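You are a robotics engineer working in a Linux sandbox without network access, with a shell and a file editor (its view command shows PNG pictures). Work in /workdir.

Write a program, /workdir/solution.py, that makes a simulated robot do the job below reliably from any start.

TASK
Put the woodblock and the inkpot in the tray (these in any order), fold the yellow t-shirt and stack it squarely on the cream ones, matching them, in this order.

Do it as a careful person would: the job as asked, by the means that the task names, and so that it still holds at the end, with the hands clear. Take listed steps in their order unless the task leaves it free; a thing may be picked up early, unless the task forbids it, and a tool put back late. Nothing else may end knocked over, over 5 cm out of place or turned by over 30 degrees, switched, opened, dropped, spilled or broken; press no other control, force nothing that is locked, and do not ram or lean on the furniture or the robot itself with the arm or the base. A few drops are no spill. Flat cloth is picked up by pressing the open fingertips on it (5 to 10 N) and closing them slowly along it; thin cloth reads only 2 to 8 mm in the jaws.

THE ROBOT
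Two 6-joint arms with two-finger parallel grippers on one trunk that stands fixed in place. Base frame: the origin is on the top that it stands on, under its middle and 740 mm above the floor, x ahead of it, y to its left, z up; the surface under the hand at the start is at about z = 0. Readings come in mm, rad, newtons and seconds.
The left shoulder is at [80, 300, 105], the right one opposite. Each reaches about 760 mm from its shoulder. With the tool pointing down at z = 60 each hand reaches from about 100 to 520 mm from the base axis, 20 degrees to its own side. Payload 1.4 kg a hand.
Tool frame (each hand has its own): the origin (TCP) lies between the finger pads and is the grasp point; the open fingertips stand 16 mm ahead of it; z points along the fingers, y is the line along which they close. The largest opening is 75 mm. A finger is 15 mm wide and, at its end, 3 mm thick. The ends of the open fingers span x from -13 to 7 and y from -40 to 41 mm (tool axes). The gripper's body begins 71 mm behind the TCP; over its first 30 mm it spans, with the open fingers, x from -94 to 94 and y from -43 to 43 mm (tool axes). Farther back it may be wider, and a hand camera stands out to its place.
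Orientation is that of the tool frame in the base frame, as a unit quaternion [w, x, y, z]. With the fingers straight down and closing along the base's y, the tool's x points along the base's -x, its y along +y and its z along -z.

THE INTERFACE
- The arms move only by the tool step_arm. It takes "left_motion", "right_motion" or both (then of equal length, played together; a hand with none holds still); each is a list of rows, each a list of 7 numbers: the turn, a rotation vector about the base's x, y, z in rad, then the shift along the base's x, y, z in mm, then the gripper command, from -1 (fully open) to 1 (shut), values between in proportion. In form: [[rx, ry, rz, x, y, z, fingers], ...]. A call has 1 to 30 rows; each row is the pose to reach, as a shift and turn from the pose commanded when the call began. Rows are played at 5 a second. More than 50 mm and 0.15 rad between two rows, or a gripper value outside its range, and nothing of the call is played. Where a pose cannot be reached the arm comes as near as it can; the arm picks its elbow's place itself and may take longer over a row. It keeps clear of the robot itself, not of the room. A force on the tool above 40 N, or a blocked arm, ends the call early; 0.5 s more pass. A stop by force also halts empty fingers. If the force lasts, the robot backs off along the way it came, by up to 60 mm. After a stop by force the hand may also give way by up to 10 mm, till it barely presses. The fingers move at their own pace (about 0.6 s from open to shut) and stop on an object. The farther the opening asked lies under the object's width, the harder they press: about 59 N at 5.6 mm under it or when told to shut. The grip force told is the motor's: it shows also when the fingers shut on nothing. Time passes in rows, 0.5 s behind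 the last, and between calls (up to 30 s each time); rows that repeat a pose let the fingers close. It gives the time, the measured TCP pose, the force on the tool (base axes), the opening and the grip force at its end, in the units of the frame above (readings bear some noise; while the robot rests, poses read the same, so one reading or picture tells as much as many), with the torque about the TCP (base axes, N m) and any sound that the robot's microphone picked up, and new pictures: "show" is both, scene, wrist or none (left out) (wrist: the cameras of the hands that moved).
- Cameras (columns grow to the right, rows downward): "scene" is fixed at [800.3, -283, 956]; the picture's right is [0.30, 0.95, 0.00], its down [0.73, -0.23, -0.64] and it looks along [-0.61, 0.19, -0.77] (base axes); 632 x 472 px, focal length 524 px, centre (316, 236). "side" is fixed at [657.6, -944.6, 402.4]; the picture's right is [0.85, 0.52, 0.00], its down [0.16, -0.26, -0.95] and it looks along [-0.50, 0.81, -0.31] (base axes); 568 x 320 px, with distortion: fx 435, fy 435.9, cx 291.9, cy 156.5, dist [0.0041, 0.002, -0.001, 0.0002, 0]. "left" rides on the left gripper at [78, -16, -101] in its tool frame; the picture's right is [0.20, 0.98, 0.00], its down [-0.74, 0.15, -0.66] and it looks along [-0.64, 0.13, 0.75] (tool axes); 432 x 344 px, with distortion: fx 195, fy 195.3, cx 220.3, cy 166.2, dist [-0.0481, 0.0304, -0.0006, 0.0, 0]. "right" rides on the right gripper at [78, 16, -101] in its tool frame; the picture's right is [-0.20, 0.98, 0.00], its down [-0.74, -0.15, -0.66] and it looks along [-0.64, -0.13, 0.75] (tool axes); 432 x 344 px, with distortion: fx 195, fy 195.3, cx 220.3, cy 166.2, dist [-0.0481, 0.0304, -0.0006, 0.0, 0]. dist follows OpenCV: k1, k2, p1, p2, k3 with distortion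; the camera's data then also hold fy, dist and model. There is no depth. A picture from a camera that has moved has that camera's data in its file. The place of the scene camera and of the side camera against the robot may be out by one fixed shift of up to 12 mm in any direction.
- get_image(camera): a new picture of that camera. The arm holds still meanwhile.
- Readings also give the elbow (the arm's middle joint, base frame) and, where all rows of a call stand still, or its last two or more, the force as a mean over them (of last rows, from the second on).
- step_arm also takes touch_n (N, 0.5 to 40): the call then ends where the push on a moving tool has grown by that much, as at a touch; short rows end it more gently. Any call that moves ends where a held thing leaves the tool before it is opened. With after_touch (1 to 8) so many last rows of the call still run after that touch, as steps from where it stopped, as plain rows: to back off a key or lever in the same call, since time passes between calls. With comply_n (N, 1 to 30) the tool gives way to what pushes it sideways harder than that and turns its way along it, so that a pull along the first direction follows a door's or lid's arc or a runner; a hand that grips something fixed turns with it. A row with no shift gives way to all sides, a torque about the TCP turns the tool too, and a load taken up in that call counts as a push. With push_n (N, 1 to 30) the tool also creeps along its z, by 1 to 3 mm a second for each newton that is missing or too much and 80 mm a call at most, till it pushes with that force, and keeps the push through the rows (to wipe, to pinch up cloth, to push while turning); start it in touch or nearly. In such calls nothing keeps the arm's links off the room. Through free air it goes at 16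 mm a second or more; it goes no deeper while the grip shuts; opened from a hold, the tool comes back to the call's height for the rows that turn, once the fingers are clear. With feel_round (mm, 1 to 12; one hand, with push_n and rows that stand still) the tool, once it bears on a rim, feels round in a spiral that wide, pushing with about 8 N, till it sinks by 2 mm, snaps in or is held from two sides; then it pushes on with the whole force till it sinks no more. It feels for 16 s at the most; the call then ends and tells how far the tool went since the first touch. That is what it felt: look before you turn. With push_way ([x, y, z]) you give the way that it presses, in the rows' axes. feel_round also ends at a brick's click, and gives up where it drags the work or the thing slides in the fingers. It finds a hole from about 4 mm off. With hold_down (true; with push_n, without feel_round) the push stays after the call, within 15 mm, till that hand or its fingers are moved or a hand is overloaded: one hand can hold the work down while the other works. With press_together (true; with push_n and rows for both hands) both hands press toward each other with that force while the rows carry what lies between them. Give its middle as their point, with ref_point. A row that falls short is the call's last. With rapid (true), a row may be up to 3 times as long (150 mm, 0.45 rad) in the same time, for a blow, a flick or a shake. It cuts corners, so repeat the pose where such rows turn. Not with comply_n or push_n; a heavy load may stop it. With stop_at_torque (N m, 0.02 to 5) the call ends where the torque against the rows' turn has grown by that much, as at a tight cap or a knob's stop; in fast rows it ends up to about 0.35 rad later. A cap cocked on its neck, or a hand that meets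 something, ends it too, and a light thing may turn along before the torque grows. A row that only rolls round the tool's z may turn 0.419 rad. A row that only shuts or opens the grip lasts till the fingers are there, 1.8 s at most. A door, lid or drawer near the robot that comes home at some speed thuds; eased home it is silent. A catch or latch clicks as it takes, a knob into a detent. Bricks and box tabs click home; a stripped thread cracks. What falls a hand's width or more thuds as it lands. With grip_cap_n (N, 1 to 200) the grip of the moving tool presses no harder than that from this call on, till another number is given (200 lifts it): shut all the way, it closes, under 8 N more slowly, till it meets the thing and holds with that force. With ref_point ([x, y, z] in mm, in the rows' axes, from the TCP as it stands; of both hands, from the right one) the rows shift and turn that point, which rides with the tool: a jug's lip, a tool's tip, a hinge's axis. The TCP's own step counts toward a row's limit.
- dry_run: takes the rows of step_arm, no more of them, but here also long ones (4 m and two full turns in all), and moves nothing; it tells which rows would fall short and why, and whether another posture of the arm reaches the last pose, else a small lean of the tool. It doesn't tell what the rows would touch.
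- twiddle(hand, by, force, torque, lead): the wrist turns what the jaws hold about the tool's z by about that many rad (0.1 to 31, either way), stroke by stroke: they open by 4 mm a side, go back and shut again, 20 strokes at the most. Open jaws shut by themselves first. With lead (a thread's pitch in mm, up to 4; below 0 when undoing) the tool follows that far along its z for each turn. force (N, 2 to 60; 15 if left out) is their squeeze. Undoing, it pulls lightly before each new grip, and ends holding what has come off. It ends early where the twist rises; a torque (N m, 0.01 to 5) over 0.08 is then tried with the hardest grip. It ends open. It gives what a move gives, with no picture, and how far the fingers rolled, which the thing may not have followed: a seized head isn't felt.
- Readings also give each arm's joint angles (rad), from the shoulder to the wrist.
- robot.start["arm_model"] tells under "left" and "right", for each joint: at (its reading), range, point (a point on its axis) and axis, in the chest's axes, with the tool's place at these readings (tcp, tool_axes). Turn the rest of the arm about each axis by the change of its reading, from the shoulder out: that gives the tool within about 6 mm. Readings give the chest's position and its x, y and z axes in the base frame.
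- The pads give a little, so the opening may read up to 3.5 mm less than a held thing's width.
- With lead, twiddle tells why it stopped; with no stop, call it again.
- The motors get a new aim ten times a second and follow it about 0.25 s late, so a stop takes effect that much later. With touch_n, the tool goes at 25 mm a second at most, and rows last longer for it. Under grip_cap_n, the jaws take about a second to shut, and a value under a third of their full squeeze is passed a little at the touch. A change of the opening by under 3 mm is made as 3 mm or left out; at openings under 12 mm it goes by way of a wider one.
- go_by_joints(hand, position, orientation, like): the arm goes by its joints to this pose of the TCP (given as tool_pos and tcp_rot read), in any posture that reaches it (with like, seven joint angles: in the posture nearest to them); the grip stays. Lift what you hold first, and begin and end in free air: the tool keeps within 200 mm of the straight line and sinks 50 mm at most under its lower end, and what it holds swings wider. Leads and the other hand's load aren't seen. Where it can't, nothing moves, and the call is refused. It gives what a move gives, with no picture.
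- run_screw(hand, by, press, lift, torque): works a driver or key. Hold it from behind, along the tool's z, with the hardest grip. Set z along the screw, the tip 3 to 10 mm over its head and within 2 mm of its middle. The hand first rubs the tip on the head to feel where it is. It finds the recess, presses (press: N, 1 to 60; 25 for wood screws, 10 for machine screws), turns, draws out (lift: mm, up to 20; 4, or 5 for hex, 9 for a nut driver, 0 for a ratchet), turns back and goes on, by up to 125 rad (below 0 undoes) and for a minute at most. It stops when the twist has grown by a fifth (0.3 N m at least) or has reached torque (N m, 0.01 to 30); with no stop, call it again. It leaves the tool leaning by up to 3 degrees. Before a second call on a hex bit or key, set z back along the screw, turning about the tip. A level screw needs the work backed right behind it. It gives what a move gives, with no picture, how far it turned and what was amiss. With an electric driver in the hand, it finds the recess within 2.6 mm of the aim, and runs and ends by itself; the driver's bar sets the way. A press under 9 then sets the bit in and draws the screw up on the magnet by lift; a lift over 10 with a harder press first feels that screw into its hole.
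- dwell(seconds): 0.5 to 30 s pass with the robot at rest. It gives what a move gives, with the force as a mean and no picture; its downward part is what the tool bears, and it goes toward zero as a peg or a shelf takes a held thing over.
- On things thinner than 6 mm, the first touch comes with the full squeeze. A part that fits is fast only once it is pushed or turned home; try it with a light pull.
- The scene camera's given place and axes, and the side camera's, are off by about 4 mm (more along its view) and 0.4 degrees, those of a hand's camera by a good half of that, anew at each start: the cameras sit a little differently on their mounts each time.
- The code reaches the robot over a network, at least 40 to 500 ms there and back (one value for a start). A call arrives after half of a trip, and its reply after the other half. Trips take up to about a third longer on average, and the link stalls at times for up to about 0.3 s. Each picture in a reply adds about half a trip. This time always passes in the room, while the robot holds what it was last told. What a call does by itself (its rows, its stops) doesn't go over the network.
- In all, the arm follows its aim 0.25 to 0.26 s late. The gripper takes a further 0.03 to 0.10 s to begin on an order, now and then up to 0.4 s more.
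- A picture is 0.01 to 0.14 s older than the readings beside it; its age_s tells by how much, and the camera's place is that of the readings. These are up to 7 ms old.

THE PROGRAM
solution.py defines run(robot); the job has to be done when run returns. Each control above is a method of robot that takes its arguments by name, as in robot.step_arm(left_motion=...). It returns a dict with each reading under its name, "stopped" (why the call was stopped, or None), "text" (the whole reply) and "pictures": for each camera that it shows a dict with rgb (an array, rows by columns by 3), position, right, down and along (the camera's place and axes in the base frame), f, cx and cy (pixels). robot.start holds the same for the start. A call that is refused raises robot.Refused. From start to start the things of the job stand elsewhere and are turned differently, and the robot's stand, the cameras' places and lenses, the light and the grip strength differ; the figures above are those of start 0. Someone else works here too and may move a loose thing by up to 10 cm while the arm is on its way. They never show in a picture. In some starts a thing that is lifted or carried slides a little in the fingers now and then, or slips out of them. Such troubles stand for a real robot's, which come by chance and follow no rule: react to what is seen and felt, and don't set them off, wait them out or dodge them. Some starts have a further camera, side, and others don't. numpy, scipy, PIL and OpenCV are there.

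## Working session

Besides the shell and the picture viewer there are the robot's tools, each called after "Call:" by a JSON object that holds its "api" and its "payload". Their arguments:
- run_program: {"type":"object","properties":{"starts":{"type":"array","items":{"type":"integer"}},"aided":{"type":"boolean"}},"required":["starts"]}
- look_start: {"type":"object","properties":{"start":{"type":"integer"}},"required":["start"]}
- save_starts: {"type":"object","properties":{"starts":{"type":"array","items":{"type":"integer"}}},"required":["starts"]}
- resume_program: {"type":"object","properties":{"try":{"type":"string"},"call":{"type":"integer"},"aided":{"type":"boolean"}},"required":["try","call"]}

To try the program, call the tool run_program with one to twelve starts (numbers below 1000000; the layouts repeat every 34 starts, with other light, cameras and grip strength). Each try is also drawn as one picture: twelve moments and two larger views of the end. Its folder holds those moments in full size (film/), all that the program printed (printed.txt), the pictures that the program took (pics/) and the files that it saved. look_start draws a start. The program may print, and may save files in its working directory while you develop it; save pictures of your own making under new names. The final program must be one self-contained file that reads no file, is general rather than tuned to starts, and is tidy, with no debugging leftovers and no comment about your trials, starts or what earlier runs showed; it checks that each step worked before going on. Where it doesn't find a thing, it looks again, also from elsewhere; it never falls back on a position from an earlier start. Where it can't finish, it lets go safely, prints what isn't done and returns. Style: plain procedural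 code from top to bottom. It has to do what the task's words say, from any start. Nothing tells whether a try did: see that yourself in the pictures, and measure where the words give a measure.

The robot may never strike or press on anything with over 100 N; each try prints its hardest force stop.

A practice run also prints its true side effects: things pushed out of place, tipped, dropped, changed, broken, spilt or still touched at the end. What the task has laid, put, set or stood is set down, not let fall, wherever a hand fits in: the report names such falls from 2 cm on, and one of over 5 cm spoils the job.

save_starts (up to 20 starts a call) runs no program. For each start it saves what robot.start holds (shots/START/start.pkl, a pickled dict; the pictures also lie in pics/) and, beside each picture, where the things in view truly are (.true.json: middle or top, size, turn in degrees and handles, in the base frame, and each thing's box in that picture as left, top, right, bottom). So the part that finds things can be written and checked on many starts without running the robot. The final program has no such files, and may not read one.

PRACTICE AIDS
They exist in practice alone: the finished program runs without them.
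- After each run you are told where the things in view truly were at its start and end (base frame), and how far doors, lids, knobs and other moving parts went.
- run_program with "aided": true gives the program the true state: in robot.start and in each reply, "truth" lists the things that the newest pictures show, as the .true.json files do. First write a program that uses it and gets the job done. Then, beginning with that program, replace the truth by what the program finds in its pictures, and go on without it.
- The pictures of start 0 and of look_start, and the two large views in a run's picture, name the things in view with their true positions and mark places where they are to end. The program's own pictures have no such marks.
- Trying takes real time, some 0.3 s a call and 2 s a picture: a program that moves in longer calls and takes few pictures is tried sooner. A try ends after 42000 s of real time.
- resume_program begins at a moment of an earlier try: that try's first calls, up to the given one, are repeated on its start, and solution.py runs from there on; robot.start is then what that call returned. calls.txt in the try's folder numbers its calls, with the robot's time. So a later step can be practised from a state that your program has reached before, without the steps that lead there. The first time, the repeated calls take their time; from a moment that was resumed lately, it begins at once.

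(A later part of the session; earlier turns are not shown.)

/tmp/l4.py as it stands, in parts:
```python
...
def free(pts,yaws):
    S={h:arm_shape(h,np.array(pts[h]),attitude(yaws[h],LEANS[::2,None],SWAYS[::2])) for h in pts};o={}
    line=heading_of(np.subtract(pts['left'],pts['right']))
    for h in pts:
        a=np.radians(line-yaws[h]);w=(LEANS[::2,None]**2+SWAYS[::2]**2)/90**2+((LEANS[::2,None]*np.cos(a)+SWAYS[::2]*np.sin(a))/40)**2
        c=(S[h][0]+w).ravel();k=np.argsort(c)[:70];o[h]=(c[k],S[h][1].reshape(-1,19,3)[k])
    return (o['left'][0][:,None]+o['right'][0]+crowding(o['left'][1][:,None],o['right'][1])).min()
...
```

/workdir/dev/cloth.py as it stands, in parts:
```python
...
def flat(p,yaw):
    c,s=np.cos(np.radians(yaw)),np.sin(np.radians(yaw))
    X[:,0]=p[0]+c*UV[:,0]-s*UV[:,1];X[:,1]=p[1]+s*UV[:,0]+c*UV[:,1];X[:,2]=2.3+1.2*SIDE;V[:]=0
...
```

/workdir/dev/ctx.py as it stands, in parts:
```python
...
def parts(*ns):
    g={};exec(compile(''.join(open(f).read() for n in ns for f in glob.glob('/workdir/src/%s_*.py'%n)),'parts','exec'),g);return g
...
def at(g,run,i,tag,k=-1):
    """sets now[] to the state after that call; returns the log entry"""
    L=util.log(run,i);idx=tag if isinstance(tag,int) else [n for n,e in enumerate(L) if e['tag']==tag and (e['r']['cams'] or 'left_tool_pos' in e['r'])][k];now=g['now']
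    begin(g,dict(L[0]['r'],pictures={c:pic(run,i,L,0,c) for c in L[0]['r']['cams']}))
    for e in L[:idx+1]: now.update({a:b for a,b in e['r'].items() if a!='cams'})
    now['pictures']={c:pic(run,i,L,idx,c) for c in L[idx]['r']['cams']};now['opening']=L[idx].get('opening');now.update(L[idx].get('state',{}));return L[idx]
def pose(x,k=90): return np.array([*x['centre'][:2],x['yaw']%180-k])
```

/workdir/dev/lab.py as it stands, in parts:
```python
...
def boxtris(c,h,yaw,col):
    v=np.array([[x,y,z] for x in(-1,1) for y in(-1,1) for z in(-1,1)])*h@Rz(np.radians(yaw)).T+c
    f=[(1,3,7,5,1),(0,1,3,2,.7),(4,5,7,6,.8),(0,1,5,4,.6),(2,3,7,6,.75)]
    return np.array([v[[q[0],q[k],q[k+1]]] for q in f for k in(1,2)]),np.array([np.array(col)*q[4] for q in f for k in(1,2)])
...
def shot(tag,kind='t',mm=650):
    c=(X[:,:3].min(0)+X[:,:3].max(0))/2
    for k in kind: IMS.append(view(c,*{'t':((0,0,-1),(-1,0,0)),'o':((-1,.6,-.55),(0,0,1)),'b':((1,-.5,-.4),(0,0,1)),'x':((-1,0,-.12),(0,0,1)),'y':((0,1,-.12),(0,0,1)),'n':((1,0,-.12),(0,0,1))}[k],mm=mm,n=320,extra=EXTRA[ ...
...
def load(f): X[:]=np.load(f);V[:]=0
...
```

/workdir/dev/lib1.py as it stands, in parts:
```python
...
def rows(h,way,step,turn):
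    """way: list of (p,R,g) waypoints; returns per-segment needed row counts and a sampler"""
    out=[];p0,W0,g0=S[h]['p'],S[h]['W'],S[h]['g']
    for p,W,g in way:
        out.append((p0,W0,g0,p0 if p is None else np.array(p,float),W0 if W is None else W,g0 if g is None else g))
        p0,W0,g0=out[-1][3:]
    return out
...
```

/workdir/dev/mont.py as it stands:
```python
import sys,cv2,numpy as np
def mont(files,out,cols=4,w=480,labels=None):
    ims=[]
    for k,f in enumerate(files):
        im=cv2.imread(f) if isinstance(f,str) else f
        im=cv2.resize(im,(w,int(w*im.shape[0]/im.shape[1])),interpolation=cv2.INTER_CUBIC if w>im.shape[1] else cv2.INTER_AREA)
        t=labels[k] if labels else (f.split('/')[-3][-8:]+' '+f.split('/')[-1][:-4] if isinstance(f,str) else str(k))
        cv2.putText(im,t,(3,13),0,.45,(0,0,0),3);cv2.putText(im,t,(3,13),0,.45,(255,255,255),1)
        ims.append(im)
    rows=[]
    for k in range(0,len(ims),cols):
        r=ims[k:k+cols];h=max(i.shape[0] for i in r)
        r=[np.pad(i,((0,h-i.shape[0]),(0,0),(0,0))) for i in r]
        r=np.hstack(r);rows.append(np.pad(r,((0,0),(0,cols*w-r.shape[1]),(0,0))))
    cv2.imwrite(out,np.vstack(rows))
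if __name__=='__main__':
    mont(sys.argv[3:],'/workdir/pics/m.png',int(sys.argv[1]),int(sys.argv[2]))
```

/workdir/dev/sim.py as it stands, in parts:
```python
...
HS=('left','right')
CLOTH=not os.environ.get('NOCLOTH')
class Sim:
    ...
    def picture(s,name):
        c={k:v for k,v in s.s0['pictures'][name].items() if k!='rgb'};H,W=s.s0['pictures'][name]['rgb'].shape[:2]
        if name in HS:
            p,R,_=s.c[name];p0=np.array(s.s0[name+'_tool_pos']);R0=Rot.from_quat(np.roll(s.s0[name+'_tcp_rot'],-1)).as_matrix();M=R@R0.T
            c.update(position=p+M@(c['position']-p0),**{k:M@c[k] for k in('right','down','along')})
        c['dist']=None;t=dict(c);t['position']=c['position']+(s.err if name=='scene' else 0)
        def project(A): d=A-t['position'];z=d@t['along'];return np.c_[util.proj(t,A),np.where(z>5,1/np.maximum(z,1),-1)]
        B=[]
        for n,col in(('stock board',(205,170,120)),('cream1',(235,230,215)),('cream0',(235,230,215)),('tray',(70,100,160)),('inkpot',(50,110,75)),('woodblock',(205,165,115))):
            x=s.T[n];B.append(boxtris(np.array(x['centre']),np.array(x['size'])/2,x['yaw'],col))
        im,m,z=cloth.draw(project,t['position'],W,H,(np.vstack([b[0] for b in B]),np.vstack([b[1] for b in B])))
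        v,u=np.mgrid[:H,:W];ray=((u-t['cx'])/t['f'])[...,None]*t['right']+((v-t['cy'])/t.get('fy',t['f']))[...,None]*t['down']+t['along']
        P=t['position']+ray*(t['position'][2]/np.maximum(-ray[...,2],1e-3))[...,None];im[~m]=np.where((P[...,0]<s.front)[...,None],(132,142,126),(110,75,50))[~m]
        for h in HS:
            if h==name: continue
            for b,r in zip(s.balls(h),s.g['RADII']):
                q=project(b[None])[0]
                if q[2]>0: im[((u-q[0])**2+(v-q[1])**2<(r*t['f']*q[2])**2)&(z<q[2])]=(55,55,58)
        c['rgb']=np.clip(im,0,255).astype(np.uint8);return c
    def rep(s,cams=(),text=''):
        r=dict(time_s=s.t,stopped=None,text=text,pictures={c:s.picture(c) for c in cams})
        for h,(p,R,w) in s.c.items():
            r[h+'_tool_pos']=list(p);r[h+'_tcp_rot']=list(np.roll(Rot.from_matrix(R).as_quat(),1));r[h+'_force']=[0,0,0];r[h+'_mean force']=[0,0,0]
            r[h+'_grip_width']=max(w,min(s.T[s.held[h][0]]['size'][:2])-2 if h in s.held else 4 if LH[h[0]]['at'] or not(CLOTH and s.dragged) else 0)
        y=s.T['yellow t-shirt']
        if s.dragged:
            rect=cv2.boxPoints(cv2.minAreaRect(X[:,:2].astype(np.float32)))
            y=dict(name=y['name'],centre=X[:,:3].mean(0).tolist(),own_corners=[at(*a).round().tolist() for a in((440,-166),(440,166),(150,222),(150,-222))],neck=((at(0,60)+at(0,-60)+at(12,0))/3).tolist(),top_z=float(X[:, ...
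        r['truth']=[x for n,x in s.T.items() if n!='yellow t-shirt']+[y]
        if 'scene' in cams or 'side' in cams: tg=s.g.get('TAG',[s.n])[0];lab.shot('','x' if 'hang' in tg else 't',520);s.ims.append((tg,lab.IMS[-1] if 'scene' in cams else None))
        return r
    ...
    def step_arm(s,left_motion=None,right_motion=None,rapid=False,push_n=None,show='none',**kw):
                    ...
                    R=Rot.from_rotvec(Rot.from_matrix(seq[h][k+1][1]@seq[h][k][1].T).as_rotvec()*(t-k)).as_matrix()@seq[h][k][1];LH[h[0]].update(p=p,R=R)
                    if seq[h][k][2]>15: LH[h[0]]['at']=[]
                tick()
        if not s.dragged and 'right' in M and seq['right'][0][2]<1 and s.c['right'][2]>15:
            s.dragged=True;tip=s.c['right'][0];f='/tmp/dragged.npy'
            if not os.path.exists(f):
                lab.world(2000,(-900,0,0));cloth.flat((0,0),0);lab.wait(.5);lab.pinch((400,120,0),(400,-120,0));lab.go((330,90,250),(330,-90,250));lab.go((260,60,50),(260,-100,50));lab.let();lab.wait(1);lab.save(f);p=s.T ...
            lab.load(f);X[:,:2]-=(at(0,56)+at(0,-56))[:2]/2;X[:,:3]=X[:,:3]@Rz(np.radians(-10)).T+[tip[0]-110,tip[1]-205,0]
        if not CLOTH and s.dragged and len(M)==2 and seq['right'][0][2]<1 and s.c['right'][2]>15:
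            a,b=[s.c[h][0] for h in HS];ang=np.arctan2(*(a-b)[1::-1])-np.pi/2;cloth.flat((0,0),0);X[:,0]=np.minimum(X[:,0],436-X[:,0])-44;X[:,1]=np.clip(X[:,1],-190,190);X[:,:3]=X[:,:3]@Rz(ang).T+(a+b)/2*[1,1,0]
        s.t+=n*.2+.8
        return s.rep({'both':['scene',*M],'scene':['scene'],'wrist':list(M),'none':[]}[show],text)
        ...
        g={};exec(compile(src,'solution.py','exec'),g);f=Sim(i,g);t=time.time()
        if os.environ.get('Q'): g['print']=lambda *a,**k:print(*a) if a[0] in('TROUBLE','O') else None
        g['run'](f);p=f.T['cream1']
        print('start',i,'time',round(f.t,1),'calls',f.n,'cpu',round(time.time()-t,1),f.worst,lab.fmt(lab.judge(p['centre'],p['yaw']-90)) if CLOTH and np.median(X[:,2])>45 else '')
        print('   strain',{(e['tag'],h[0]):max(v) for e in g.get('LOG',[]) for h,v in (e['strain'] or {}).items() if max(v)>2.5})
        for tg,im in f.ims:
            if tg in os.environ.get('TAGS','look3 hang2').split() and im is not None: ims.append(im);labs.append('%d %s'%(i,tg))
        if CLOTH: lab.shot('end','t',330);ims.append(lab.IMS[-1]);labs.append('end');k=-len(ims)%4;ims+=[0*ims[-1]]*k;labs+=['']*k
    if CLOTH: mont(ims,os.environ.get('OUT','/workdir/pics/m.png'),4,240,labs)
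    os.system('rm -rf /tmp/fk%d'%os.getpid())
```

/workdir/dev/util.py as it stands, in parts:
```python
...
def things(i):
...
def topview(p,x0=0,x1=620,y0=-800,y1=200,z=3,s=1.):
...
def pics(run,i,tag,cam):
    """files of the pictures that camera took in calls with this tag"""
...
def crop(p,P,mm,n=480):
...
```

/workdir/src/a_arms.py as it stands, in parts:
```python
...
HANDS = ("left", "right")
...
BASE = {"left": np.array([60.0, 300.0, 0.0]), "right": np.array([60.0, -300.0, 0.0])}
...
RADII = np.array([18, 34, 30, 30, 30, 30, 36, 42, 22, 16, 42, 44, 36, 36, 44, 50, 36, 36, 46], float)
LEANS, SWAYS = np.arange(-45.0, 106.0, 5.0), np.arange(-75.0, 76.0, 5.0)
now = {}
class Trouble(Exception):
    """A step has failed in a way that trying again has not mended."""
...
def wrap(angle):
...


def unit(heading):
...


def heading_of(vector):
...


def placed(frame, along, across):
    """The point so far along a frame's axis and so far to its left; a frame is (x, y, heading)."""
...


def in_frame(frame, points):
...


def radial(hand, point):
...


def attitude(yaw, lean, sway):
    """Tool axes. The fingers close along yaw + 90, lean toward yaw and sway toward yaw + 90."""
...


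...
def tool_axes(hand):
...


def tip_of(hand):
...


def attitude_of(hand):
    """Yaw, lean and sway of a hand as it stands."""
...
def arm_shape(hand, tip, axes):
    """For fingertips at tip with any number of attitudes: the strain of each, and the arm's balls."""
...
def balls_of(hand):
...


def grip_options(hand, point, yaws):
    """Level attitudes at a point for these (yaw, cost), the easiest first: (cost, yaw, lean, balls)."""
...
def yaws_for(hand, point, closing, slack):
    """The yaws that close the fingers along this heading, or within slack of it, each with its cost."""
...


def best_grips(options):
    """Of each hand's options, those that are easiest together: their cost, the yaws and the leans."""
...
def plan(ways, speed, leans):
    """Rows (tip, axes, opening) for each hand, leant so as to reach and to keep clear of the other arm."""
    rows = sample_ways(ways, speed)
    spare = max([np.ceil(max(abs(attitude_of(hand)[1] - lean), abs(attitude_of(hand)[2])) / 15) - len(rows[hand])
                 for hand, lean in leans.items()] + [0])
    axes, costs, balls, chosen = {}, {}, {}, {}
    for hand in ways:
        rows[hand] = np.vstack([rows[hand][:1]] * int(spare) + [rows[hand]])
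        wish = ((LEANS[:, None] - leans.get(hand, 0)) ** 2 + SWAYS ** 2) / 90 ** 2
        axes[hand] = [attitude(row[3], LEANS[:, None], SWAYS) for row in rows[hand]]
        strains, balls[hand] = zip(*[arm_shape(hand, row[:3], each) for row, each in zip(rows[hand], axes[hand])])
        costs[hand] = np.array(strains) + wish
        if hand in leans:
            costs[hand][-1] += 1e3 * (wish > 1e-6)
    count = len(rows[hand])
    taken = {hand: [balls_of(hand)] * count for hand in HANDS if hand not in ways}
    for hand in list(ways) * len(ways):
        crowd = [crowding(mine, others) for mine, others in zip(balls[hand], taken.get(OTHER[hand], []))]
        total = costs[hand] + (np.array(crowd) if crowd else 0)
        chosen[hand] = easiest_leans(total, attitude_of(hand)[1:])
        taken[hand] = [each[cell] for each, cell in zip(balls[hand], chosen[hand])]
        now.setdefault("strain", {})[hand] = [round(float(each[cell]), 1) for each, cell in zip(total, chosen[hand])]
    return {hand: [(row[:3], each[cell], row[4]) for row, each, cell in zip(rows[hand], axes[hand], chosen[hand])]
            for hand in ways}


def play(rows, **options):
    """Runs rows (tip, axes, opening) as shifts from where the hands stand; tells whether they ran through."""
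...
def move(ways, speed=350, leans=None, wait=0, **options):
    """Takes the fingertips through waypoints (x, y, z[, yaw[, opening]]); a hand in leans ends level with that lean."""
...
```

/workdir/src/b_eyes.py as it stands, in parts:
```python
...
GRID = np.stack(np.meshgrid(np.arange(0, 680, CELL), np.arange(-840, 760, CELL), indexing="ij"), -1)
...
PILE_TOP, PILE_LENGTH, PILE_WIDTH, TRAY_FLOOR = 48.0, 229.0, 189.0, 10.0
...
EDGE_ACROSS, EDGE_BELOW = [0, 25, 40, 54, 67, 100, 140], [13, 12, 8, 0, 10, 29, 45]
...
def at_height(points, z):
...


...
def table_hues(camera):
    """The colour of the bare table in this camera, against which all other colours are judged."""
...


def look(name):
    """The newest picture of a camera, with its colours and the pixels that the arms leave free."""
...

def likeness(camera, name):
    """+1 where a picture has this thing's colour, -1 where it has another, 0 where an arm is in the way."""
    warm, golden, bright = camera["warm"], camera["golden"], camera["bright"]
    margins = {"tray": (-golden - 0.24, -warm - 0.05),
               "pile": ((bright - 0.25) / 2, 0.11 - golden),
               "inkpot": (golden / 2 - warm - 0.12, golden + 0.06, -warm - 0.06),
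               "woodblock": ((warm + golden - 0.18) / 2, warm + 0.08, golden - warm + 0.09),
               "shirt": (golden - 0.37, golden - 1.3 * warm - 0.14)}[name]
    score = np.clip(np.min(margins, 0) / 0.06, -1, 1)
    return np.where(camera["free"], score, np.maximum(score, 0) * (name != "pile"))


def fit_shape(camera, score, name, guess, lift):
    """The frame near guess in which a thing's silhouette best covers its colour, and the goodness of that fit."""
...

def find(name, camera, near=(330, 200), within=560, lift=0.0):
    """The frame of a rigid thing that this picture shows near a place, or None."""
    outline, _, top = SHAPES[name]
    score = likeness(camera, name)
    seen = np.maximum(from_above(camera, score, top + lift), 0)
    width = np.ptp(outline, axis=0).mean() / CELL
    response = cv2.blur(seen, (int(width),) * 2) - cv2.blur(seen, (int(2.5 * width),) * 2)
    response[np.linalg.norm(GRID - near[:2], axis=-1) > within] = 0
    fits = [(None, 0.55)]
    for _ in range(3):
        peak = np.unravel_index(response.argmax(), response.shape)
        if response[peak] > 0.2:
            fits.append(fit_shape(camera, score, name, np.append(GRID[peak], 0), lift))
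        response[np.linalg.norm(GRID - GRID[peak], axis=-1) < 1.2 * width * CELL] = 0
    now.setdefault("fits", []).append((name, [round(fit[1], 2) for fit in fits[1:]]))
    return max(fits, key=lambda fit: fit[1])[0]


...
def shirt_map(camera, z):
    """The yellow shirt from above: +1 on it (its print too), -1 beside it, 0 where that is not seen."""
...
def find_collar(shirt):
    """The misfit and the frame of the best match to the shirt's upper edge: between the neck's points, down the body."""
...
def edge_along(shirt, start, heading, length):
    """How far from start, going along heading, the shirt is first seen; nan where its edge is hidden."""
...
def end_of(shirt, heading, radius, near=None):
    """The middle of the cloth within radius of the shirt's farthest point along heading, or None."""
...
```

```bash
cd /workdir; mv src/p_probe.py dev/p_probe006.py; python3 - <<'E'
import re
p='src/a_arms.py';s=open(p).read()
s=s.replace('''        wish = ((LEANS[:, None] - leans.get(hand, 0)) ** 2 + SWAYS ** 2) / 90 ** 2
        axes[hand] = [attitude(row[3], LEANS[:, None], SWAYS) for row in rows[hand]]
        strains, balls[hand] = zip(*[arm_shape(hand, row[:3], each) for row, each in zip(rows[hand], axes[hand])])
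        costs[hand] = np.array(strains) + wish
''','''        wish = ((LEANS[:, None] - leans.get(hand, 0)) ** 2 + SWAYS ** 2) / 90 ** 2
        axes[hand] = np.array([attitude(row[3], LEANS[:, None], SWAYS) for row in rows[hand]])
        strains, balls[hand] = zip(*[arm_shape(hand, row[:3], each) for row, each in zip(rows[hand], axes[hand])])
        costs[hand] = np.array(strains) + wish
        if len(ways) == 2 and not any(now["opening"].values()):
            # Fingers that tilt along the line between the hands twist the cloth that they carry.
            line = unit(heading_of(rows["left"][-1] - rows["right"][-1]))
            costs[hand] += (axes[hand][..., :2, 2] @ line / 0.7) ** 2
''')
open(p,'w').write(s)
p='src/b_eyes.py';s=open(p).read()
s=s.replace('''def likeness(camera, name):
    """+1 where a picture has this thing's colour, -1 where it has another, 0 where an arm is in the way."""
''','''def likeness(camera, name):
    """+1 where a picture has this thing's colour, -1 where it has another, 0 where something is in the way."""
''')
s=s.replace('''    score = np.clip(np.min(margins, 0) / 0.06, -1, 1)
    return np.where(camera["free"], score, np.maximum(score, 0) * (name != "pile"))
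''','''    score = np.clip(np.min(margins, 0) / 0.06, -1, 1)
    clear = camera["free"] & (likeness(camera, "inkpot") <= 0) if name == "tray" else camera["free"]
    return np.where(clear, score, np.maximum(score, 0) * (name != "pile"))
''')
s=s.replace('''def find(name, camera, near=(330, 200), within=560, lift=0.0):
    """The frame of a rigid thing that this picture shows near a place, or None."""''','''def find(name, camera, near=(330, 200), within=560, lift=0.0, without=()):
    """The frame of a rigid thing that this picture shows near a place and not at those in without, or None."""''')
s=s.replace('''    fits = [(None, 0.55)]
''','''    for place in without:
        response[np.linalg.norm(GRID - place[:2], axis=-1) < 40] = 0
    fits = [(None, 0.35 if name == "tray" else 0.55)]
''')
s+='''

def inside_edge(shirt, point, inward, inset):
    """The point so far inside the shirt's edge, on the line through a point near it; that point if no edge is seen."""
    depth = edge_along(shirt, point - (inset + 25) * unit(inward), inward, 50)
    return point if np.isnan(depth) else point + (depth - 25) * unit(inward)
'''
open(p,'w').write(s)
E
cat > src/c_hands.py <<'E'


# ---------------------------------------------------------------- moves of the hands

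TRAVEL, HOVER = 140.0, 36.0
PINCH_FORCE = 8


def here(hand):
    return np.array([*tip_of(hand), attitude_of(hand)[0]])


def holds(hand):
    return now["opening"][hand] == 0 and now[hand + "_grip_width"] > 1


def swing(hand, goal, yaw, opening):
    """Waypoints up to the height of travel and round the arm's base to goal."""
    start = here(hand)
    start[2] = max(start[2], TRAVEL)
    polar = [(np.linalg.norm(point[:2] - BASE[hand][:2]), radial(hand, point), point[2], roll - radial(hand, point))
             for point, roll in ((start, start[3]), (np.asarray(goal), yaw))]
    return [start] + [(*(BASE[hand][:2] + r * unit(heading)), z, heading + roll, opening)
                      for r, heading, z, roll in np.linspace(*polar, 4)[1:]]


def hidden(balls, points):
    """Which of the points an arm hides from the scene camera."""
    rays = points - now["scene"]["position"]
    rays /= np.linalg.norm(rays, axis=1, keepdims=True)
    centres = balls - now["scene"]["position"]
    return ((centres ** 2).sum(1) - (rays @ centres.T) ** 2 < (RADII + 15) ** 2).any(1)


def parking(hand, points):
    """Waypoints to the nearest place where an arm hides least of these points."""
    options = []
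    for heading in range(-105, 61, 15) if hand == "right" else range(-30, 61, 15):
        for reach in (220, 380) if heading <= 30 else (220,):
            tip = np.array([*(BASE[hand][:2] + reach * unit(heading)), 170])
            strain, balls = arm_shape(hand, tip, attitude(heading, 10, 0))
            cost = hidden(balls, points).mean() + np.linalg.norm(tip - tip_of(hand)) / 8000
            options.append((cost + strain / 10 + (abs(tip[1]) < 140), heading, *tip))
    _, heading, *tip = min(options)
    return swing(hand, tip, heading, now["opening"][hand])


def clear_view(frame, length, width, z):
    """The scene camera's picture of a rectangle, taken with the arms out of the way; of two if one will not do."""
    points = at_height([placed(frame, a * length, b * width) for a in np.linspace(-0.5, 0.5, 9)
                        for b in np.linspace(-0.5, 0.5, 9)], z)
    views = []
    while len(views) < 2 and len(points) > 4:
        move({hand: parking(hand, points) for hand in HANDS}, 600, show="scene")
        views.append(look("scene"))
        points = points[hidden(balls_of("left"), points) | hidden(balls_of("right"), points)]
    first, last = views[0], views[-1]
    return first | {key: np.where(first["free"], first[key], last[key]) for key in ("warm", "golden", "bright", "free")}


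def let_go(hands, opening=40):
    """Opens the fingers where they are and draws them up."""
    play({hand: [(tip_of(hand) + [0, 0, rise], tool_axes(hand), opening) for rise in (0, 0, 12, 40)]
          for hand in hands}, show="wrist")


def giving_way(ways):
    """The ways, and for a hand that holds cloth one that stays in place, so that it may tilt out of the way."""
    return {hand: [tip_of(hand)] for hand in HANDS if holds(hand)} | ways


def hover(points, yaws, z, openings):
    """Brings open hands just over their points, each with the easiest of its yaws; returns their leans."""
    _, yaws, leans = best_grips({hand: grip_options(hand, (*points[hand], z), yaws[hand]) for hand in points})
    ways = {hand: swing(hand, (*point, 110 + z / 2), yaws[hand], openings[hand]) + [(*point, z + HOVER)]
            for hand, point in points.items()}
    move(giving_way(ways), 500, leans, wait=1, show="wrist")
    return leans


def pinch(points, z, leans):
    """Presses the open fingertips on the cloth and shuts them; a hand that comes up empty tries again, harder."""
    openings = dict(now["opening"])
    for force in (PINCH_FORCE, 10, 10):
        move(giving_way({hand: [(*point, z + 7)] for hand, point in points.items()}), 100, leans, show="wrist")
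        play({hand: [(tip_of(hand), tool_axes(hand), share * openings[hand]) for share in (1, 1, 1, 0.6, 0.25, 0)]
              for hand in points}, push_n=force, push_way=[0, 0, -1], show="wrist")
        points = {hand: point for hand, point in points.items() if not holds(hand)}
        if not points:
            return
        let_go(points, max(openings[hand] for hand in points) + 8)
        openings = dict(now["opening"])
    raise Trouble("the fingers do not get hold of the shirt")


def carry(ways, speed, **options):
    """Moves hands that hold the shirt, and makes sure that they still do."""
    move(ways, speed, **options)
    if not all(holds(hand) for hand in ways):
        raise Trouble("the shirt has slipped out of the fingers")


def together(frame, places, yaws, path):
    """Waypoints for hands at their places in a frame, as that is taken through (along, across, height)."""
    return {hand: [(*placed(frame, along + a, across + b), z, yaws[hand]) for a, b, z in path]
            for hand, (along, across) in places.items()}
E
cat > src/d_things.py <<'E'


# ---------------------------------------------------------------- the things that go in the tray

GRIP_HEIGHT = {"inkpot": 13.0, "woodblock": 5.0}
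SLOT = {"inkpot": -40.0, "woodblock": 40.0}


def locate(name, frame, length, width, without=()):
    """Finds a thing in or near a rectangle: with the scene camera, else with the left hand's from several places."""
    found = find(name, clear_view(frame, length, width, 20), without=without)
    for y in frame[1] + np.array([0, -150, 150]):
        if found is None:
            spot = (330, np.clip(y, -50, 600), 230)
            move({"left": swing("left", spot, radial("left", spot), 75)}, 500, wait=1, show="wrist")
            found = find(name, look("left"), tip_of("left"), 330, without=without)
    if found is None:
        raise Trouble(f"the {name} is nowhere to be seen")
    return found


def grip_for(name, frame):
    """The easiest yaw and lean for the left hand to take a thing with, and the width that it will then hold."""
    if name == "inkpot":
        choices = [(yaws_for("left", frame, radial("left", frame) + 90, 40), 42, 0)]
    else:
        choices = [(yaws_for("left", frame, frame[2] + 90, 0), 36, 0), (yaws_for("left", frame, frame[2], 0), 48, 0.6)]
    options = [(cost + extra, yaw, lean, width) for yaws, width, extra in choices
               for cost, yaw, lean, _ in grip_options("left", (*frame[:2], GRIP_HEIGHT[name]), yaws)]
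    return min(options)[1:]


def pick_up(name, frame):
    """Closes in on a thing under the left hand's camera and grips it. Returns its width, or None if that fails."""
    yaw, lean, width = grip_for(name, frame)
    way, height = swing("left", (*frame[:2], TRAVEL), yaw, 75), 62.0
    for _ in range(6):
        move({"left": way + [(*frame[:2], height, yaw)]}, 500 if way else 150, {"left": lean}, wait=1, show="wrist")
        seen = find(name, look("left"), tip_of("left"), 130)
        if seen is None:
            return None
        askew = 0 if name == "inkpot" else wrap(2 * (seen[2] - frame[2])) / 2
        steady = np.linalg.norm(seen[:2] - frame[:2]) < (35 if height > 30 else 10) and abs(askew) < 12
        if steady and height < 30:
            play({"left": [(tip_of("left"), tool_axes("left"), 0)] * 2}, grip_cap_n=40)
            return width if abs(now["left_grip_width"] - width) < 7 else None
        frame = seen
        if steady:
            yaw += askew
            way, height = [(*frame[:2], 55, yaw)], GRIP_HEIGHT[name]
        else:
            yaw, lean, width = grip_for(name, frame)
            way, height = [(*tip_of("left")[:2], 75), (*frame[:2], 75, yaw)], 62.0
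    return None


def set_down(name, tray, width):
    """Carries what the left hand holds low over the table into the tray. Returns the tray as that hand sees it."""
    start = tip_of("left")
    z = start[2] + 40
    way = [(*start[:2], z - 20), (*start[:2], z), (*placed(tray, 15, 135), z)]
    for _ in range(3):
        slot = placed(tray, 0, SLOT[name])
        _, yaws, leans = best_grips({"left": grip_options("left", (*slot, z), yaws_for("left", slot, tray[2] + 90, 0))})
        way[-1:] = [(*point[:3], yaws["left"]) for point in way[-1:]]
        move({"left": way + [(*slot, z, yaws["left"])]}, 160, leans, wait=1, show="wrist")
        if now["left_grip_width"] < 20:
            return None
        seen = find("tray", look("left"), tip_of("left"), 160)
        if seen is None:
            break
        steady, tray, way = np.linalg.norm(seen[:2] - tray[:2]) < 35, seen, []
        if steady:
            slot = placed(tray, 0, SLOT[name])
            move({"left": [(*slot, z), (*slot, start[2] + TRAY_FLOOR)]}, 80, leans, wait=1, show="wrist")
            let_go(["left"], width + 12)
            return tray
    move({"left": [(*placed(tray, 15, 135), z), (*start[:2], z), start]}, 160, wait=1)
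    return None


def stow(name, tray, pile):
    """Puts a thing in the tray. Returns the tray's frame as the left hand sees it."""
    empty = [placed(pile, along, across) for along in (-60, 0, 60) for across in (-50, 0, 50)]
    beside = np.array([*placed(pile, 0, 230), pile[2]])
    frame = find(name, now["overview"], without=empty)
    for _ in range(6):
        if frame is None:
            frame = locate(name, beside, 340, 260, empty)
        width = pick_up(name, frame)
        if width is None and now["opening"]["left"] > 0:
            empty.append(frame)
        seen = None if width is None else set_down(name, tray, width)
        if seen is None:
            let_go(["left"], 75)
            tray = locate("tray", tray, 140, 240)
        elif find(name, look("left"), placed(seen, 0, SLOT[name]), 35, TRAY_FLOOR) is not None:
            return seen
        frame = None
    raise Trouble(f"the {name} could not be put in the tray")
E
cat > src/e_shirt.py <<'E'


# ---------------------------------------------------------------- the shirt

SHOULDER, FOLD_LINE = 135.0, 88.0
HEM, LENGTH = 37.0, 222.0
HOOK, SHIFT, SPEED = 50.0, 40.0, 220
ROUGH_AT = 0


def see_shirt(frame, length, width, z):
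    """A map of the shirt, which is expected within this rectangle."""
    shirt = shirt_map(clear_view(frame, length, width, z), z)
    if not (shirt > 0).any():
        raise Trouble("the shirt is nowhere to be seen")
    return shirt


def drag_out(pile):
    """Drags the heap by its sleeve toward the left arm, which draws the shoulders out. Returns where the sleeve ends."""
    heap = GRID[shirt_map(now["overview"], 20) > 0]
    middle = heap.mean(0) if len(heap) > 1000 else (260, pile[1] - 560)
    cuff = end_of(see_shirt((*middle, 0), 300, 340, 3), 108, 32)
    yaw = min(40, radial("right", cuff) + 105)
    leans = hover({"right": cuff}, {"right": [(yaw, 0)]}, 0, {"right": 34})
    closer = end_of(shirt_map(look("right"), 3), 108, 32, cuff)
    cuff = cuff if closer is None else closer
    pinch({"right": cuff}, 0, leans)
    goal = np.array([320, max(min(placed(pile, -63, -140)[1], 40), cuff[1] + 150)])
    first = cuff + 60 * unit(95 if cuff[0] > 230 or cuff[1] > -300 else 50)
    second = (335, max(first[1] + 30, goal[1] - 130))
    carry({"right": [(*cuff, 134), (*first, 134), (*second, 134), (*(goal - [0, 45]), 125), (*goal, 8)]}, 250,
          leans={"right": 0})
    let_go(["right"])
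    return goal


def shoulder_point(shirt, collar, across):
    """A point just inside the shirt's upper edge, so far from its middle, and the heading from the edge inward."""
    inward = collar[2] - np.sign(across) * 25
    point = placed(collar, np.interp(abs(across), EDGE_ACROSS, EDGE_BELOW), across) + 8 * unit(inward)
    return inside_edge(shirt, point, inward, 8), inward


def shake_out(pile, sleeve):
    """Hangs the shirt by one sleeve and the other shoulder, and lays it down with its shoulders free."""
    shirt = see_shirt((sleeve[0] - 20, sleeve[1] - 220, 0), 260, 500, 4)
    misfit, collar = find_collar(shirt)
    now.setdefault("notes", []).append(("collar1", misfit, collar))
    if misfit > 4:
        raise Trouble("the collar is not to be seen")
    cuff = end_of(shirt, 90, 34)
    shoulder, inward = shoulder_point(shirt, collar, -SHOULDER)
    points = {"left": cuff, "right": shoulder}
    yaws = {"left": yaws_for("left", cuff, radial("left", cuff) + 90, 45), "right": yaws_for("right", shoulder, inward, 20)}
    leans = hover(points, yaws, 0, {"left": 45, "right": 32})
    closer = end_of(shirt_map(look("left"), 6), 90, 34, cuff)
    points = {"left": cuff if closer is None else closer,
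              "right": inside_edge(shirt_map(look("right"), 4), shoulder, inward, 8)}
    pinch(points, 0, leans)
    span = np.linalg.norm(tip_of("left")[:2] - tip_of("right")[:2]) + 10
    frame = np.array([0, min(placed(pile, -110, -195)[1], SHOULDER) - SHOULDER, 0])
    paths = {"right": [(360, 440), (400, 300), (410, 240), (265 - HOOK, 14 + HOOK), (265, 10)],
             "left": [(360, 380), (410, 250), (430, 200), (300 - HOOK, 34 + HOOK), (315, 12)]}
    across = {"right": frame[1] - SHOULDER, "left": frame[1] - SHOULDER + np.sqrt(span ** 2 - 60 ** 2)}
    ways = {hand: [(x, across[hand], z) for x, z in paths[hand]] for hand in HANDS}
    carry({hand: [(*tip_of(hand)[:2], 80), ways[hand][0]] for hand in HANDS}, 300, wait=2, show="scene")
    carry({hand: ways[hand][1:] for hand in HANDS}, SPEED, leans=leans)
    let_go(HANDS)
    return frame + [265, 0, 0]


def side_places(length, side):
    """Where the hands pinch the halved shirt, from its collar: on the line of the first side fold."""
    return {"left": (length - 27, side * FOLD_LINE), "right": (66, side * FOLD_LINE)}


def plan_halving(pile):
    """Where the halved shirt's collar is to lie and how high, and on which side it is then easiest to pinch."""
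    options = []
    for side in (-1, 1):
        for shift, z, cost in ((SHIFT, PILE_TOP, 0), (SHIFT - 20, PILE_TOP, 0.4)):
            frame = np.array([*placed(pile, -LENGTH / 2, -side * shift), pile[2]])
            for hand, place in side_places(LENGTH, side).items():
                point = placed(frame, *place)
                easiest = grip_options(hand, (*point, z), yaws_for(hand, point, frame[2] + 90, 15))[0]
                cost += easiest[0] + (max(easiest[2] - 15, 0) / 15) ** 2
            options.append((cost, side, z, *frame))
    cost, side, z, *frame = min(options)
    if cost < 3:
        return np.array(frame), z, side
    return np.array([250, min(pile[1] - 340, 0), 0]), 0.0, -1


def fold_in_half(place, target, z):
    """Hangs the shirt by its shoulders and lays it down at target, its lower half under its chest."""
    shirt = see_shirt(place + [40, 0, 0], 260, 460, 4)
    misfit, collar = find_collar(shirt)
    now.setdefault("notes", []).append(("collar2", misfit, collar))
    if misfit > 4:
        raise Trouble("the collar is not to be seen")
    spots = {hand: shoulder_point(shirt, collar, across) for hand, across in zip(HANDS, (SHOULDER, -SHOULDER))}
    leans = hover({hand: spots[hand][0] for hand in HANDS}, {hand: yaws_for(hand, *spots[hand], 25) for hand in HANDS},
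                  0, dict.fromkeys(HANDS, 32))
    pinch({hand: inside_edge(shirt_map(look(hand), 4), *spots[hand], 8) for hand in HANDS}, 0, leans)
    line = tip_of("left") - tip_of("right")
    half = np.linalg.norm(line[:2]) / 2 + 4
    yaws = {hand: here(hand)[3] + target[2] + 90 - heading_of(line) for hand in HANDS}
    places = {"left": (0, half), "right": (0, -half)}
    hang = together(target, places, yaws, [(HEM - 10, 0, z + 425), (HEM - 30, 0, z + 395)])
    rise = {hand: [(*tip_of(hand)[:2], 90), (hang[hand][0][0], tip_of(hand)[1], 400)] for hand in HANDS}
    carry({hand: rise[hand] + hang[hand] for hand in HANDS}, 300, wait=2, show="scene")
    carry(together(target, places, yaws, [(HEM - 8, 0, z + 355), (LENGTH + 40, 0, z + 172)]), SPEED, wait=1, show="scene")
    back = together(target, places, yaws, [(LENGTH + 30, 0, z + 166), (66, 0, z + 28)])
    leans = best_grips({hand: grip_options(hand, back[hand][-1][:3], [(yaws[hand], 0)]) for hand in HANDS})[2]
    carry(back, SPEED, leans=leans)
    carry(together(target, places, yaws, [(48, 0, z + 8)]), 100, leans=leans, show="wrist")
    let_go(HANDS)


def fold_sides(place, z, side, pile):
    """Hangs the halved shirt by the line of one side fold and lays it on the pile, both sides under its middle."""
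    shirt = see_shirt((*placed(place, LENGTH / 2, 0), place[2]), 280, 360, z + 10)
    misfit, collar = find_collar(shirt)
    now.setdefault("notes", []).append(("collar3", misfit, collar))
    if misfit > 4 or np.linalg.norm(collar[:2] - place[:2]) > 50:
        collar = place
    lengths = [300 - edge_along(shirt, placed(collar, 300, side * across), collar[2] + 180, 160) for across in (0, 60, 90)]
    length = np.nanmedian(lengths + [LENGTH])
    now.setdefault("notes", []).append(("lengths", lengths))
    places = side_places(length, side)
    for hand in HANDS:
        point = {hand: placed(collar, *places[hand])}
        pinch(point, z, hover(point, {hand: yaws_for(hand, point[hand], collar[2] + 90, 15)}, z, {hand: 45}))
    yaws = {hand: here(hand)[3] + pile[2] - collar[2] for hand in HANDS}
    places = {hand: (along - length / 2 + np.sign(along - length / 2) * 2, 0) for hand, (along, _) in places.items()}
    path = [(0, side * across, PILE_TOP + height)
            for across, height in ((85, 340), (62, 300), (-105, 162), (-100, 156), (66, 28), (74, 12))]
    ways = together(pile, places, yaws, path)
    rise = together(collar, {hand: in_frame(collar, tip_of(hand)) for hand in HANDS}, yaws,
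                    [(0, -20 * side, z + 100), (0, -50 * side, z + 300)])
    carry({hand: rise[hand] + ways[hand][:1] for hand in HANDS}, 250, wait=3, show="scene")
    carry({hand: ways[hand][1:3] for hand in HANDS}, SPEED, wait=1, show="scene")
    carry({hand: ways[hand][3:5] for hand in HANDS}, SPEED)
    carry({hand: ways[hand][5:] for hand in HANDS}, 100, show="wrist")
    let_go(HANDS, 35)


def fold_shirt(pile):
    sleeve = drag_out(pile)
    place = shake_out(pile, sleeve)
    target, z, side = plan_halving(pile)
    now.setdefault("notes", []).append(("plan", target, z, side))
    fold_in_half(place, target, z)
    fold_sides(target, z, side, pile)
    see_shirt(pile, 330, 300, PILE_TOP + 20)
E
cat > src/f_run.py <<'E'


# ---------------------------------------------------------------- the job

def survey(y):
    """Looks over the board, which is expected at y. Returns the frames of the tray and the pile."""
    now["overview"] = clear_view((330, y + 60, 0), 380, 420, 30)
    tray = find("tray", now["overview"])
    tray = locate("tray", (200, y, 0), 200, 300) if tray is None else tray
    pile = find("pile", now["overview"], placed(tray, 190, 0), 150)
    return tray, locate("pile", (*placed(tray, 190, 0), 0), 300, 300) if pile is None else pile


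def run(robot):
    now.update(robot.start, robot=robot, scene=robot.start["pictures"]["scene"], opening=dict.fromkeys(HANDS, 75.0))
    now["table"] = {name: table_hues(robot.start["pictures"][name]) for name in ("scene", *HANDS)}
    now["scene shift"] = np.zeros(3)
    left_to_do = ["put the inkpot in the tray", "put the woodblock in the tray", "fold and stack the shirt"]
    try:
        glimpse = find("tray", look("scene"))
        tray, pile = survey(60 if glimpse is None else glimpse[1])
        for name in SLOT:
            tray = stow(name, tray, pile)
            left_to_do.pop(0)
        play({"left": [(tip_of("left") + [0, 0, 10], tool_axes("left"), 60)]}, grip_cap_n=200)
        # The hand has seen the tray from close by, which shows how far the scene camera is out.
        seen, pile = survey(tray[1])
        shift = tray[:2] - seen[:2]
        now.setdefault("notes", []).append(("shift", shift, tray, pile))
        if np.linalg.norm(shift) < 40:
            now["scene shift"] = np.append(shift, 0)
            pile[:2] += shift
        fold_shirt(pile)
        left_to_do.pop(0)
    except (Trouble, robot.Refused) as trouble:
        print(f"Stopped: {trouble}. Not done: {'; '.join(left_to_do)}.")
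E
cat > dev/spy.py <<'E'


# ---------------------------------------------------------------- practice logger
import pickle,time,os,sys
LOG=[];TRUTH={};TAG=['start'];VAR={}
class Spy:
    def __init__(s,robot): s.r=robot;s.Refused=robot.Refused;s.start=s.keep(robot.start,None)
    def keep(s,r,args):
        for x in r.get('truth') or []:
            n=x['name']
            if n=='tray' and 'top' in x: n='traytop'
            if n.startswith('folded'): n='cream%d'%(x['centre'][2]>30)
            TRUTH[n]=x
        q={k:v for k,v in r.items() if k!='pictures'};q['cams']={c:{k:v for k,v in p.items() if k!='rgb'} for c,p in (r.get('pictures') or {}).items()}
        if LOG: LOG[-1]['notes']=now.pop('notes',[])+now.pop('fits',[])
        LOG.append(dict(tag=TAG[0],args=args,r=q,wall=time.time(),strain=now.pop('strain',None),opening=dict(now.get('opening',{})),state={k:now[k] for k in('scene shift',) if k in now}))
        with open('log.pkl','wb') as f: pickle.dump(LOG,f)
        if r.get('stopped') or 'out of reach' in r.get('text',''): print('STOP',TAG[0],r.get('stopped'),[l[:120] for l in r['text'].split('\n') if 'out of reach' in l])
        r={k:v for k,v in r.items() if k!='truth'};r.setdefault('pictures',{});return r
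    def name(s):
        f=sys._getframe(2);ns=[]
        while f and f.f_code.co_name!='run': ns.append(f.f_code.co_name);f=f.f_back
        ns=[n for n in ns[::-1] if n not in('move','play','fold_shirt','main','side_look')];TAG[0]='.'.join(ns[:1]+ns[1:][-1:])
    def step_arm(s,**k):
        s.name();r=s.keep(s.r.step_arm(**k),k)
        if k.get('show')=='scene' and not any(now['opening'].values()) and 'side' in s.start['pictures'] and VAR.get('side',1): s.keep(s.r.get_image(camera='side'),{})
        return r
    def get_image(s,**k): s.name();return s.keep(s.r.get_image(**k),k)
def note(*a): now.setdefault('notes',[]).append(a)
def say(*a): note(*a);print(*[np.round(x,1) if isinstance(x,(float,np.ndarray,np.floating)) else x for x in a])
def side_look():
    if 'side' in now['robot'].start['pictures']: now['robot'].get_image(camera='side')
main=run
def run(robot):
    spy=Spy(robot)
    try:
        if 'before' in globals(): before(spy)
        main(spy)
        if 'after' in globals(): after()
    except Exception as e:
        import traceback;print('TROUBLE',repr(e)[:200],[t.lineno for t in traceback.extract_tb(e.__traceback__)])
    LOG[-1]['notes']=now.pop('notes',[])+now.pop('fits',[])
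    with open('log.pkl','wb') as f: pickle.dump(LOG,f)
E
cat > dev/build.sh <<'E'
#!/bin/bash
# build.sh [extra parts]: solution.py = src + extras
cd /workdir; cat src/[a-f]_*.py "$@" > solution.py; wc -l solution.py
E
chmod +x dev/build.sh; dev/build.sh dev/spy.py
python3 - <<'E'
p='/workdir/dev/sim.py';s=open(p).read()
s=s.replace("tg=s.g.get('TAG',[s.n])[0];lab.shot('','x' if 'hang' in tg else 't',520);s.ims.append((tg,lab.IMS[-1] if 'scene' in cams else None))",
"tg=s.g.get('TAG',[s.n])[0];hang=any(H['at'] for H in LH.values());lab.shot('',('x' if 'sides' in tg else 'y') if hang else 't',520);s.ims.append((tg,lab.IMS[-1] if 'scene' in cams and s.dragged else None))")
s=s.replace("print(*a) if a[0] in('TROUBLE','O') else None","print(*a) if str(a[0])[:4] in('TROU','Stop') else None")
s=s.replace("if tg in os.environ.get('TAGS','look3 hang2').split() and im is not None:","if any(t in tg for t in os.environ.get('TAGS','.').split()) and im is not None:")
s=s.replace("labs.append('%d %s'%(i,tg))","labs.append('%d %s'%(i,tg[:22]))")
s=s.replace("        print('   strain'","        if os.environ.get('N'): print(*[n for e in g['LOG'] for n in e.get('notes',[]) if n[0] in os.environ['N'].split()])\n        print('   strain'")
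s=s.replace("-len(ims)%4","-len(ims)%COLS").replace("/m.png'),4,240","/m.png'),COLS,240").replace("CLOTH=not","np.set_printoptions(precision=1,suppress=True,linewidth=200,legacy='1.25');COLS=int(os.environ.get('COLS',8))\nCLOTH=not")
s=s.replace("        if not CLOTH and s.dragged and len(M)==2 and seq['right'][0][2]<1 and s.c['right'][2]>15:","        if not CLOTH and s.dragged and len(M)==2 and seq['right'][0][2]<1 and s.c['right'][2]>15 and 'shake' in tag:\n            cloth.flat((0,0),0);X[:,0]=np.minimum(X[:,0],436-X[:,0]);X[:,:2]+=s.c['right'][0][:2]+[-50,135]\n        elif not CLOTH and s.dragged and len(M)==2 and seq['right'][0][2]<1 and s.c['right'][2]>15:")
s=s.replace("+(a+b)/2*[1,1,0]","+(a+b)/2*[1,1,0]+[0,0,50*(a[2]>50)]")
open(p,'w').write(s)
E
N="collar1 collar2 collar3 plan shift lengths" Q=1 NOCLOTH=1 python3 dev/sim.py 0 2>&1 | tail
```

```text
951 solution.py
Stopped: the inkpot is nowhere to be seen. Not done: put the inkpot in the tray; put the woodblock in the tray; fold and stack the shirt.
start 0 time 19.2 calls 11 cpu 2.2 {} 

   strain {}
```

```bash
cd /workdir; wc -l src/*; N="inkpot tray pile woodblock" Q=1 NOCLOTH=1 python3 dev/sim.py 0 2>&1 | tail; python3 - <<'E'
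import sys;sys.path.insert(0,'/workdir/dev');import util
T=util.things(0);print(T['inkpot'],T['woodblock'],T['tray'],T.get('traytop'))
E
```

```text
  269 src/a_arms.py
  241 src/b_eyes.py
  106 src/c_hands.py
  100 src/d_things.py
  156 src/e_shirt.py
   36 src/f_run.py
  908 total
Stopped: the inkpot is nowhere to be seen. Not done: put the inkpot in the tray; put the woodblock in the tray; fold and stack the shirt.
start 0 time 19.2 calls 11 cpu 2.3 {} 
('tray', [0.97]) ('tray', [0.97]) ('pile', [0.9]) ('inkpot', [0.16]) ('inkpot', [0.16]) ('inkpot', [0.71]) ('inkpot', [0.55]) ('inkpot', [0.52]) ('tray', [0.97]) ('inkpot', [0.31]) ('inkpot', []) ('inkpot', []) ('inkpot', [])
   strain {}
{'name': 'inkpot', 'centre': [363.0, 303.0, 20.0], 'size': [42.0, 42.0, 40.0], 'yaw': -81.0, 'tilt': 0, 'foot_top_z': [0.0, 40.0], 'box': [503, 292, 522, 318]} {'name': 'woodblock', 'centre': [477.0, 329.0, 10.0], 'size': [48.0, 36.0, 20.0], 'yaw': -90.0, 'tilt': 0, 'foot_top_z': [0.0, 20.0], 'box': [540, 338, 573, 364]} {'name': 'tray', 'centre': [166.0, 48.0, 17.0], 'size': [180.0, 85.0, 22.0], 'yaw': 88.0, 'tilt': 0, 'foot_top_z': [6.0, 28.0], 'box': [326, 239, 413, 289]} {'name': 'tray', 'top': [166.0, 48.0, 10.0], 'size': [170.0, 76.0], 'yaw': 88.0}
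```

```bash
cd /workdir; python3 - <<'E'
p='src/b_eyes.py';s=open(p).read()
s=s.replace('''lift=0.0, without=()):
    """The frame of a rigid thing that this picture shows near a place and not at those in without, or None."""''','''lift=0.0, misses=()):
    """The frame of a rigid thing that this picture shows near a place, or None; misses were tried in vain."""''')
s=s.replace('''    for place in without:
        response[np.linalg.norm(GRID - place[:2], axis=-1) < 40] = 0
''','')
s=s.replace('''            fits.append(fit_shape(camera, score, name, np.append(GRID[peak], 0), lift))
''','''            frame, goodness = fit_shape(camera, score, name, np.append(GRID[peak], 0), lift)
            fits.append((frame, goodness - 0.2 * sum(np.linalg.norm(frame[:2] - miss[:2]) < 40 for miss in misses)))
''')
open(p,'w').write(s)
p='src/d_things.py';s=open(p).read()
s=s.replace("without=()","misses=()").replace("without=without","misses=misses")
s=s.replace("    empty = [placed(pile, along, across) for along in (-60, 0, 60) for across in (-50, 0, 50)]\n","    misses = []\n").replace(', without=empty)',')').replace("260, empty)","260, misses)").replace("empty.append","misses.append")
open(p,'w').write(s)
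p='dev/sim.py';s=open(p).read()
s=s.replace("x=s.T[n];B.append(boxtris(np.array(x['centre']),np.array(x['size'])/2,x['yaw'],col))","x=s.T[n];B+=[boxtris(np.array(x['centre']),np.array([20.3,5.5,20]),a,col) for a in range(0,180,30)] if n=='inkpot' else [boxtris(np.array(x['centre']),np.array(x['size'])/2,x['yaw'],col)]")
open(p,'w').write(s)
E
dev/build.sh dev/spy.py; N="collar1 collar2 collar3 plan shift lengths" Q=1 NOCLOTH=1 python3 dev/sim.py 0 2>&1 | tail
```

```text
950 solution.py
Stopped: the collar is not to be seen. Not done: fold and stack the shirt.
start 0 time 58.4 calls 29 cpu 4.3 {} 
('shift', array([8.5, 5.1]), array([165.1,  47.8,  -2. ]), array([354. ,  45.1,   0. ])) ('collar1', 2.3944398450768656, array([ 207.3, -299.1,   -9.1])) ('plan', array([243. ,  85.1,   0. ]), 48.0, -1) ('collar2', 4.057985993516115, array([ 199. , -207.4,   -1.3]))
   strain {}
```

```bash
cd /workdir; cat > /tmp/l5.py <<'E'
import sys;sys.path.insert(0,'/workdir/dev')
from ctx import *
np.set_printoptions(precision=0,suppress=True,linewidth=200,legacy='1.25')
g=parts('a','b');now=g['now']
for run,ids in((5,(0,6,22,17,28,19,15,1,8,11,3,13)),(6,(19,15,13,1,3,18,26,25,6,17,24,9))):
  for i in ids:
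    out=[];L=util.log(run,i);T=util.things(i)
    for tag,z in(('look2',4),('look3',8),('look4',68)):
        idx=[n for n,e in enumerate(L) if e['tag']==tag and 'scene' in e['r']['cams']]
        if not idx: continue
        e=at(g,run,i,idx[0]);cam=g['look']('scene');tr=g['find']('tray',cam);sh=pose(T['tray'])-tr if tr is not None else np.zeros(3)
        m,c=g['find_collar'](g['shirt_map'](cam,z));y=util.yel(e)
        out.append('%s %.1f %s %.0f'%(tag,m,g['in_frame'](c+sh*[1,1,0],y['neck']),c[2]))
    print(run,i,*out,sep='  ')
E
python3 /tmp/l5.py
```

```text
5  0  look2 1.0 [12. -0.] -22
5  6  look2 1.6 [13.  2.] -37
5  22  look2 3.0 [  29. -106.] -3
5  17  look2 1.1 [14. -3.] -33
5  28  look2 0.7 [14. -3.] -23
5  19  look2 1.2 [13. -7.] -13
5  15  look2 1.0 [ 6. -1.] -11
5  1  look2 1.1 [12.  3.] -7
5  8  look2 2.1 [6. 6.] -18
5  11  look2 4.7 [11. 19.] 36
5  3  look2 1.1 [10. -8.] -6
5  13  look2 1.0 [14.  9.] -10
6  19  look2 1.0 [12. -8.] -7  look3 3.9 [ 48. -60.] 3  look4 4.3 [ 43. -11.] -36
6  15  look2 1.0 [7. 2.] -0  look3 3.3 [26. -8.] 17  look4 4.3 [9. 0.] 7
6  13  look2 1.1 [15.  7.] -6  look3 3.5 [44. 21.] 35  look4 4.2 [18. 25.] 7
6  1  look2 1.3 [11.  1.] 6  look3 2.7 [36. 41.] 30  look4 5.2 [23. 14.] -18
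6  3  look2 3.0 [14. -7.] -5
6  18  look2 1.1 [19. -2.] -6  look3 3.2 [ 70. -94.] 9  look4 5.1 [39. -4.] 21
6  26  look2 1.3 [14. 16.] -8  look3 1.4 [23.  9.] 13
6  25  look2 1.4 [13. -4.] -6  look3 2.6 [  34. -118.] -3
6  6  look2 2.9 [16.  2.] -35
6  17  look2 2.2 [13. -4.] -26  look3 3.3 [58.  0.] -0
6  24  look2 3.8 [ 56. 118.] -4
6  9  look2 3.0 [196. -38.] -48
```

```bash
cd /workdir; cat > /tmp/l6.py <<'E'
import sys;sys.path.insert(0,'/workdir/dev')
from ctx import *
ims=[];labs=[]
g=parts('a','b');now=g['now']
for i in (19,15,13,1,18,26,25,17):
    L=util.log(6,i);idx=[n for n,e in enumerate(L) if e['tag']=='look3' and 'scene' in e['r']['cams']]
    e=at(g,6,i,idx[0]);t=np.array(util.yel(e)['centre']);ims.append(util.topview(now['pictures']['scene'],t[0]-200,t[0]+200,t[1]-250,t[1]+250,8,1.25));labs.append('%d look3'%i)
for i in (19,15,13,1,18,26,25,17):
    f=util.pics(6,i,'hang','side')
    if f:
        e=at(g,6,i,'hang');P=(g['tip_of']('left')+g['tip_of']('right'))/2-[0,0,190];ims.append(util.crop(util.load(f[0]),P,560,400));labs.append('%d hang'%i)
mont(ims,'/workdir/pics/m.png',4,400,labs)
E
python3 /tmp/l6.py
```

```text
(no output)
```

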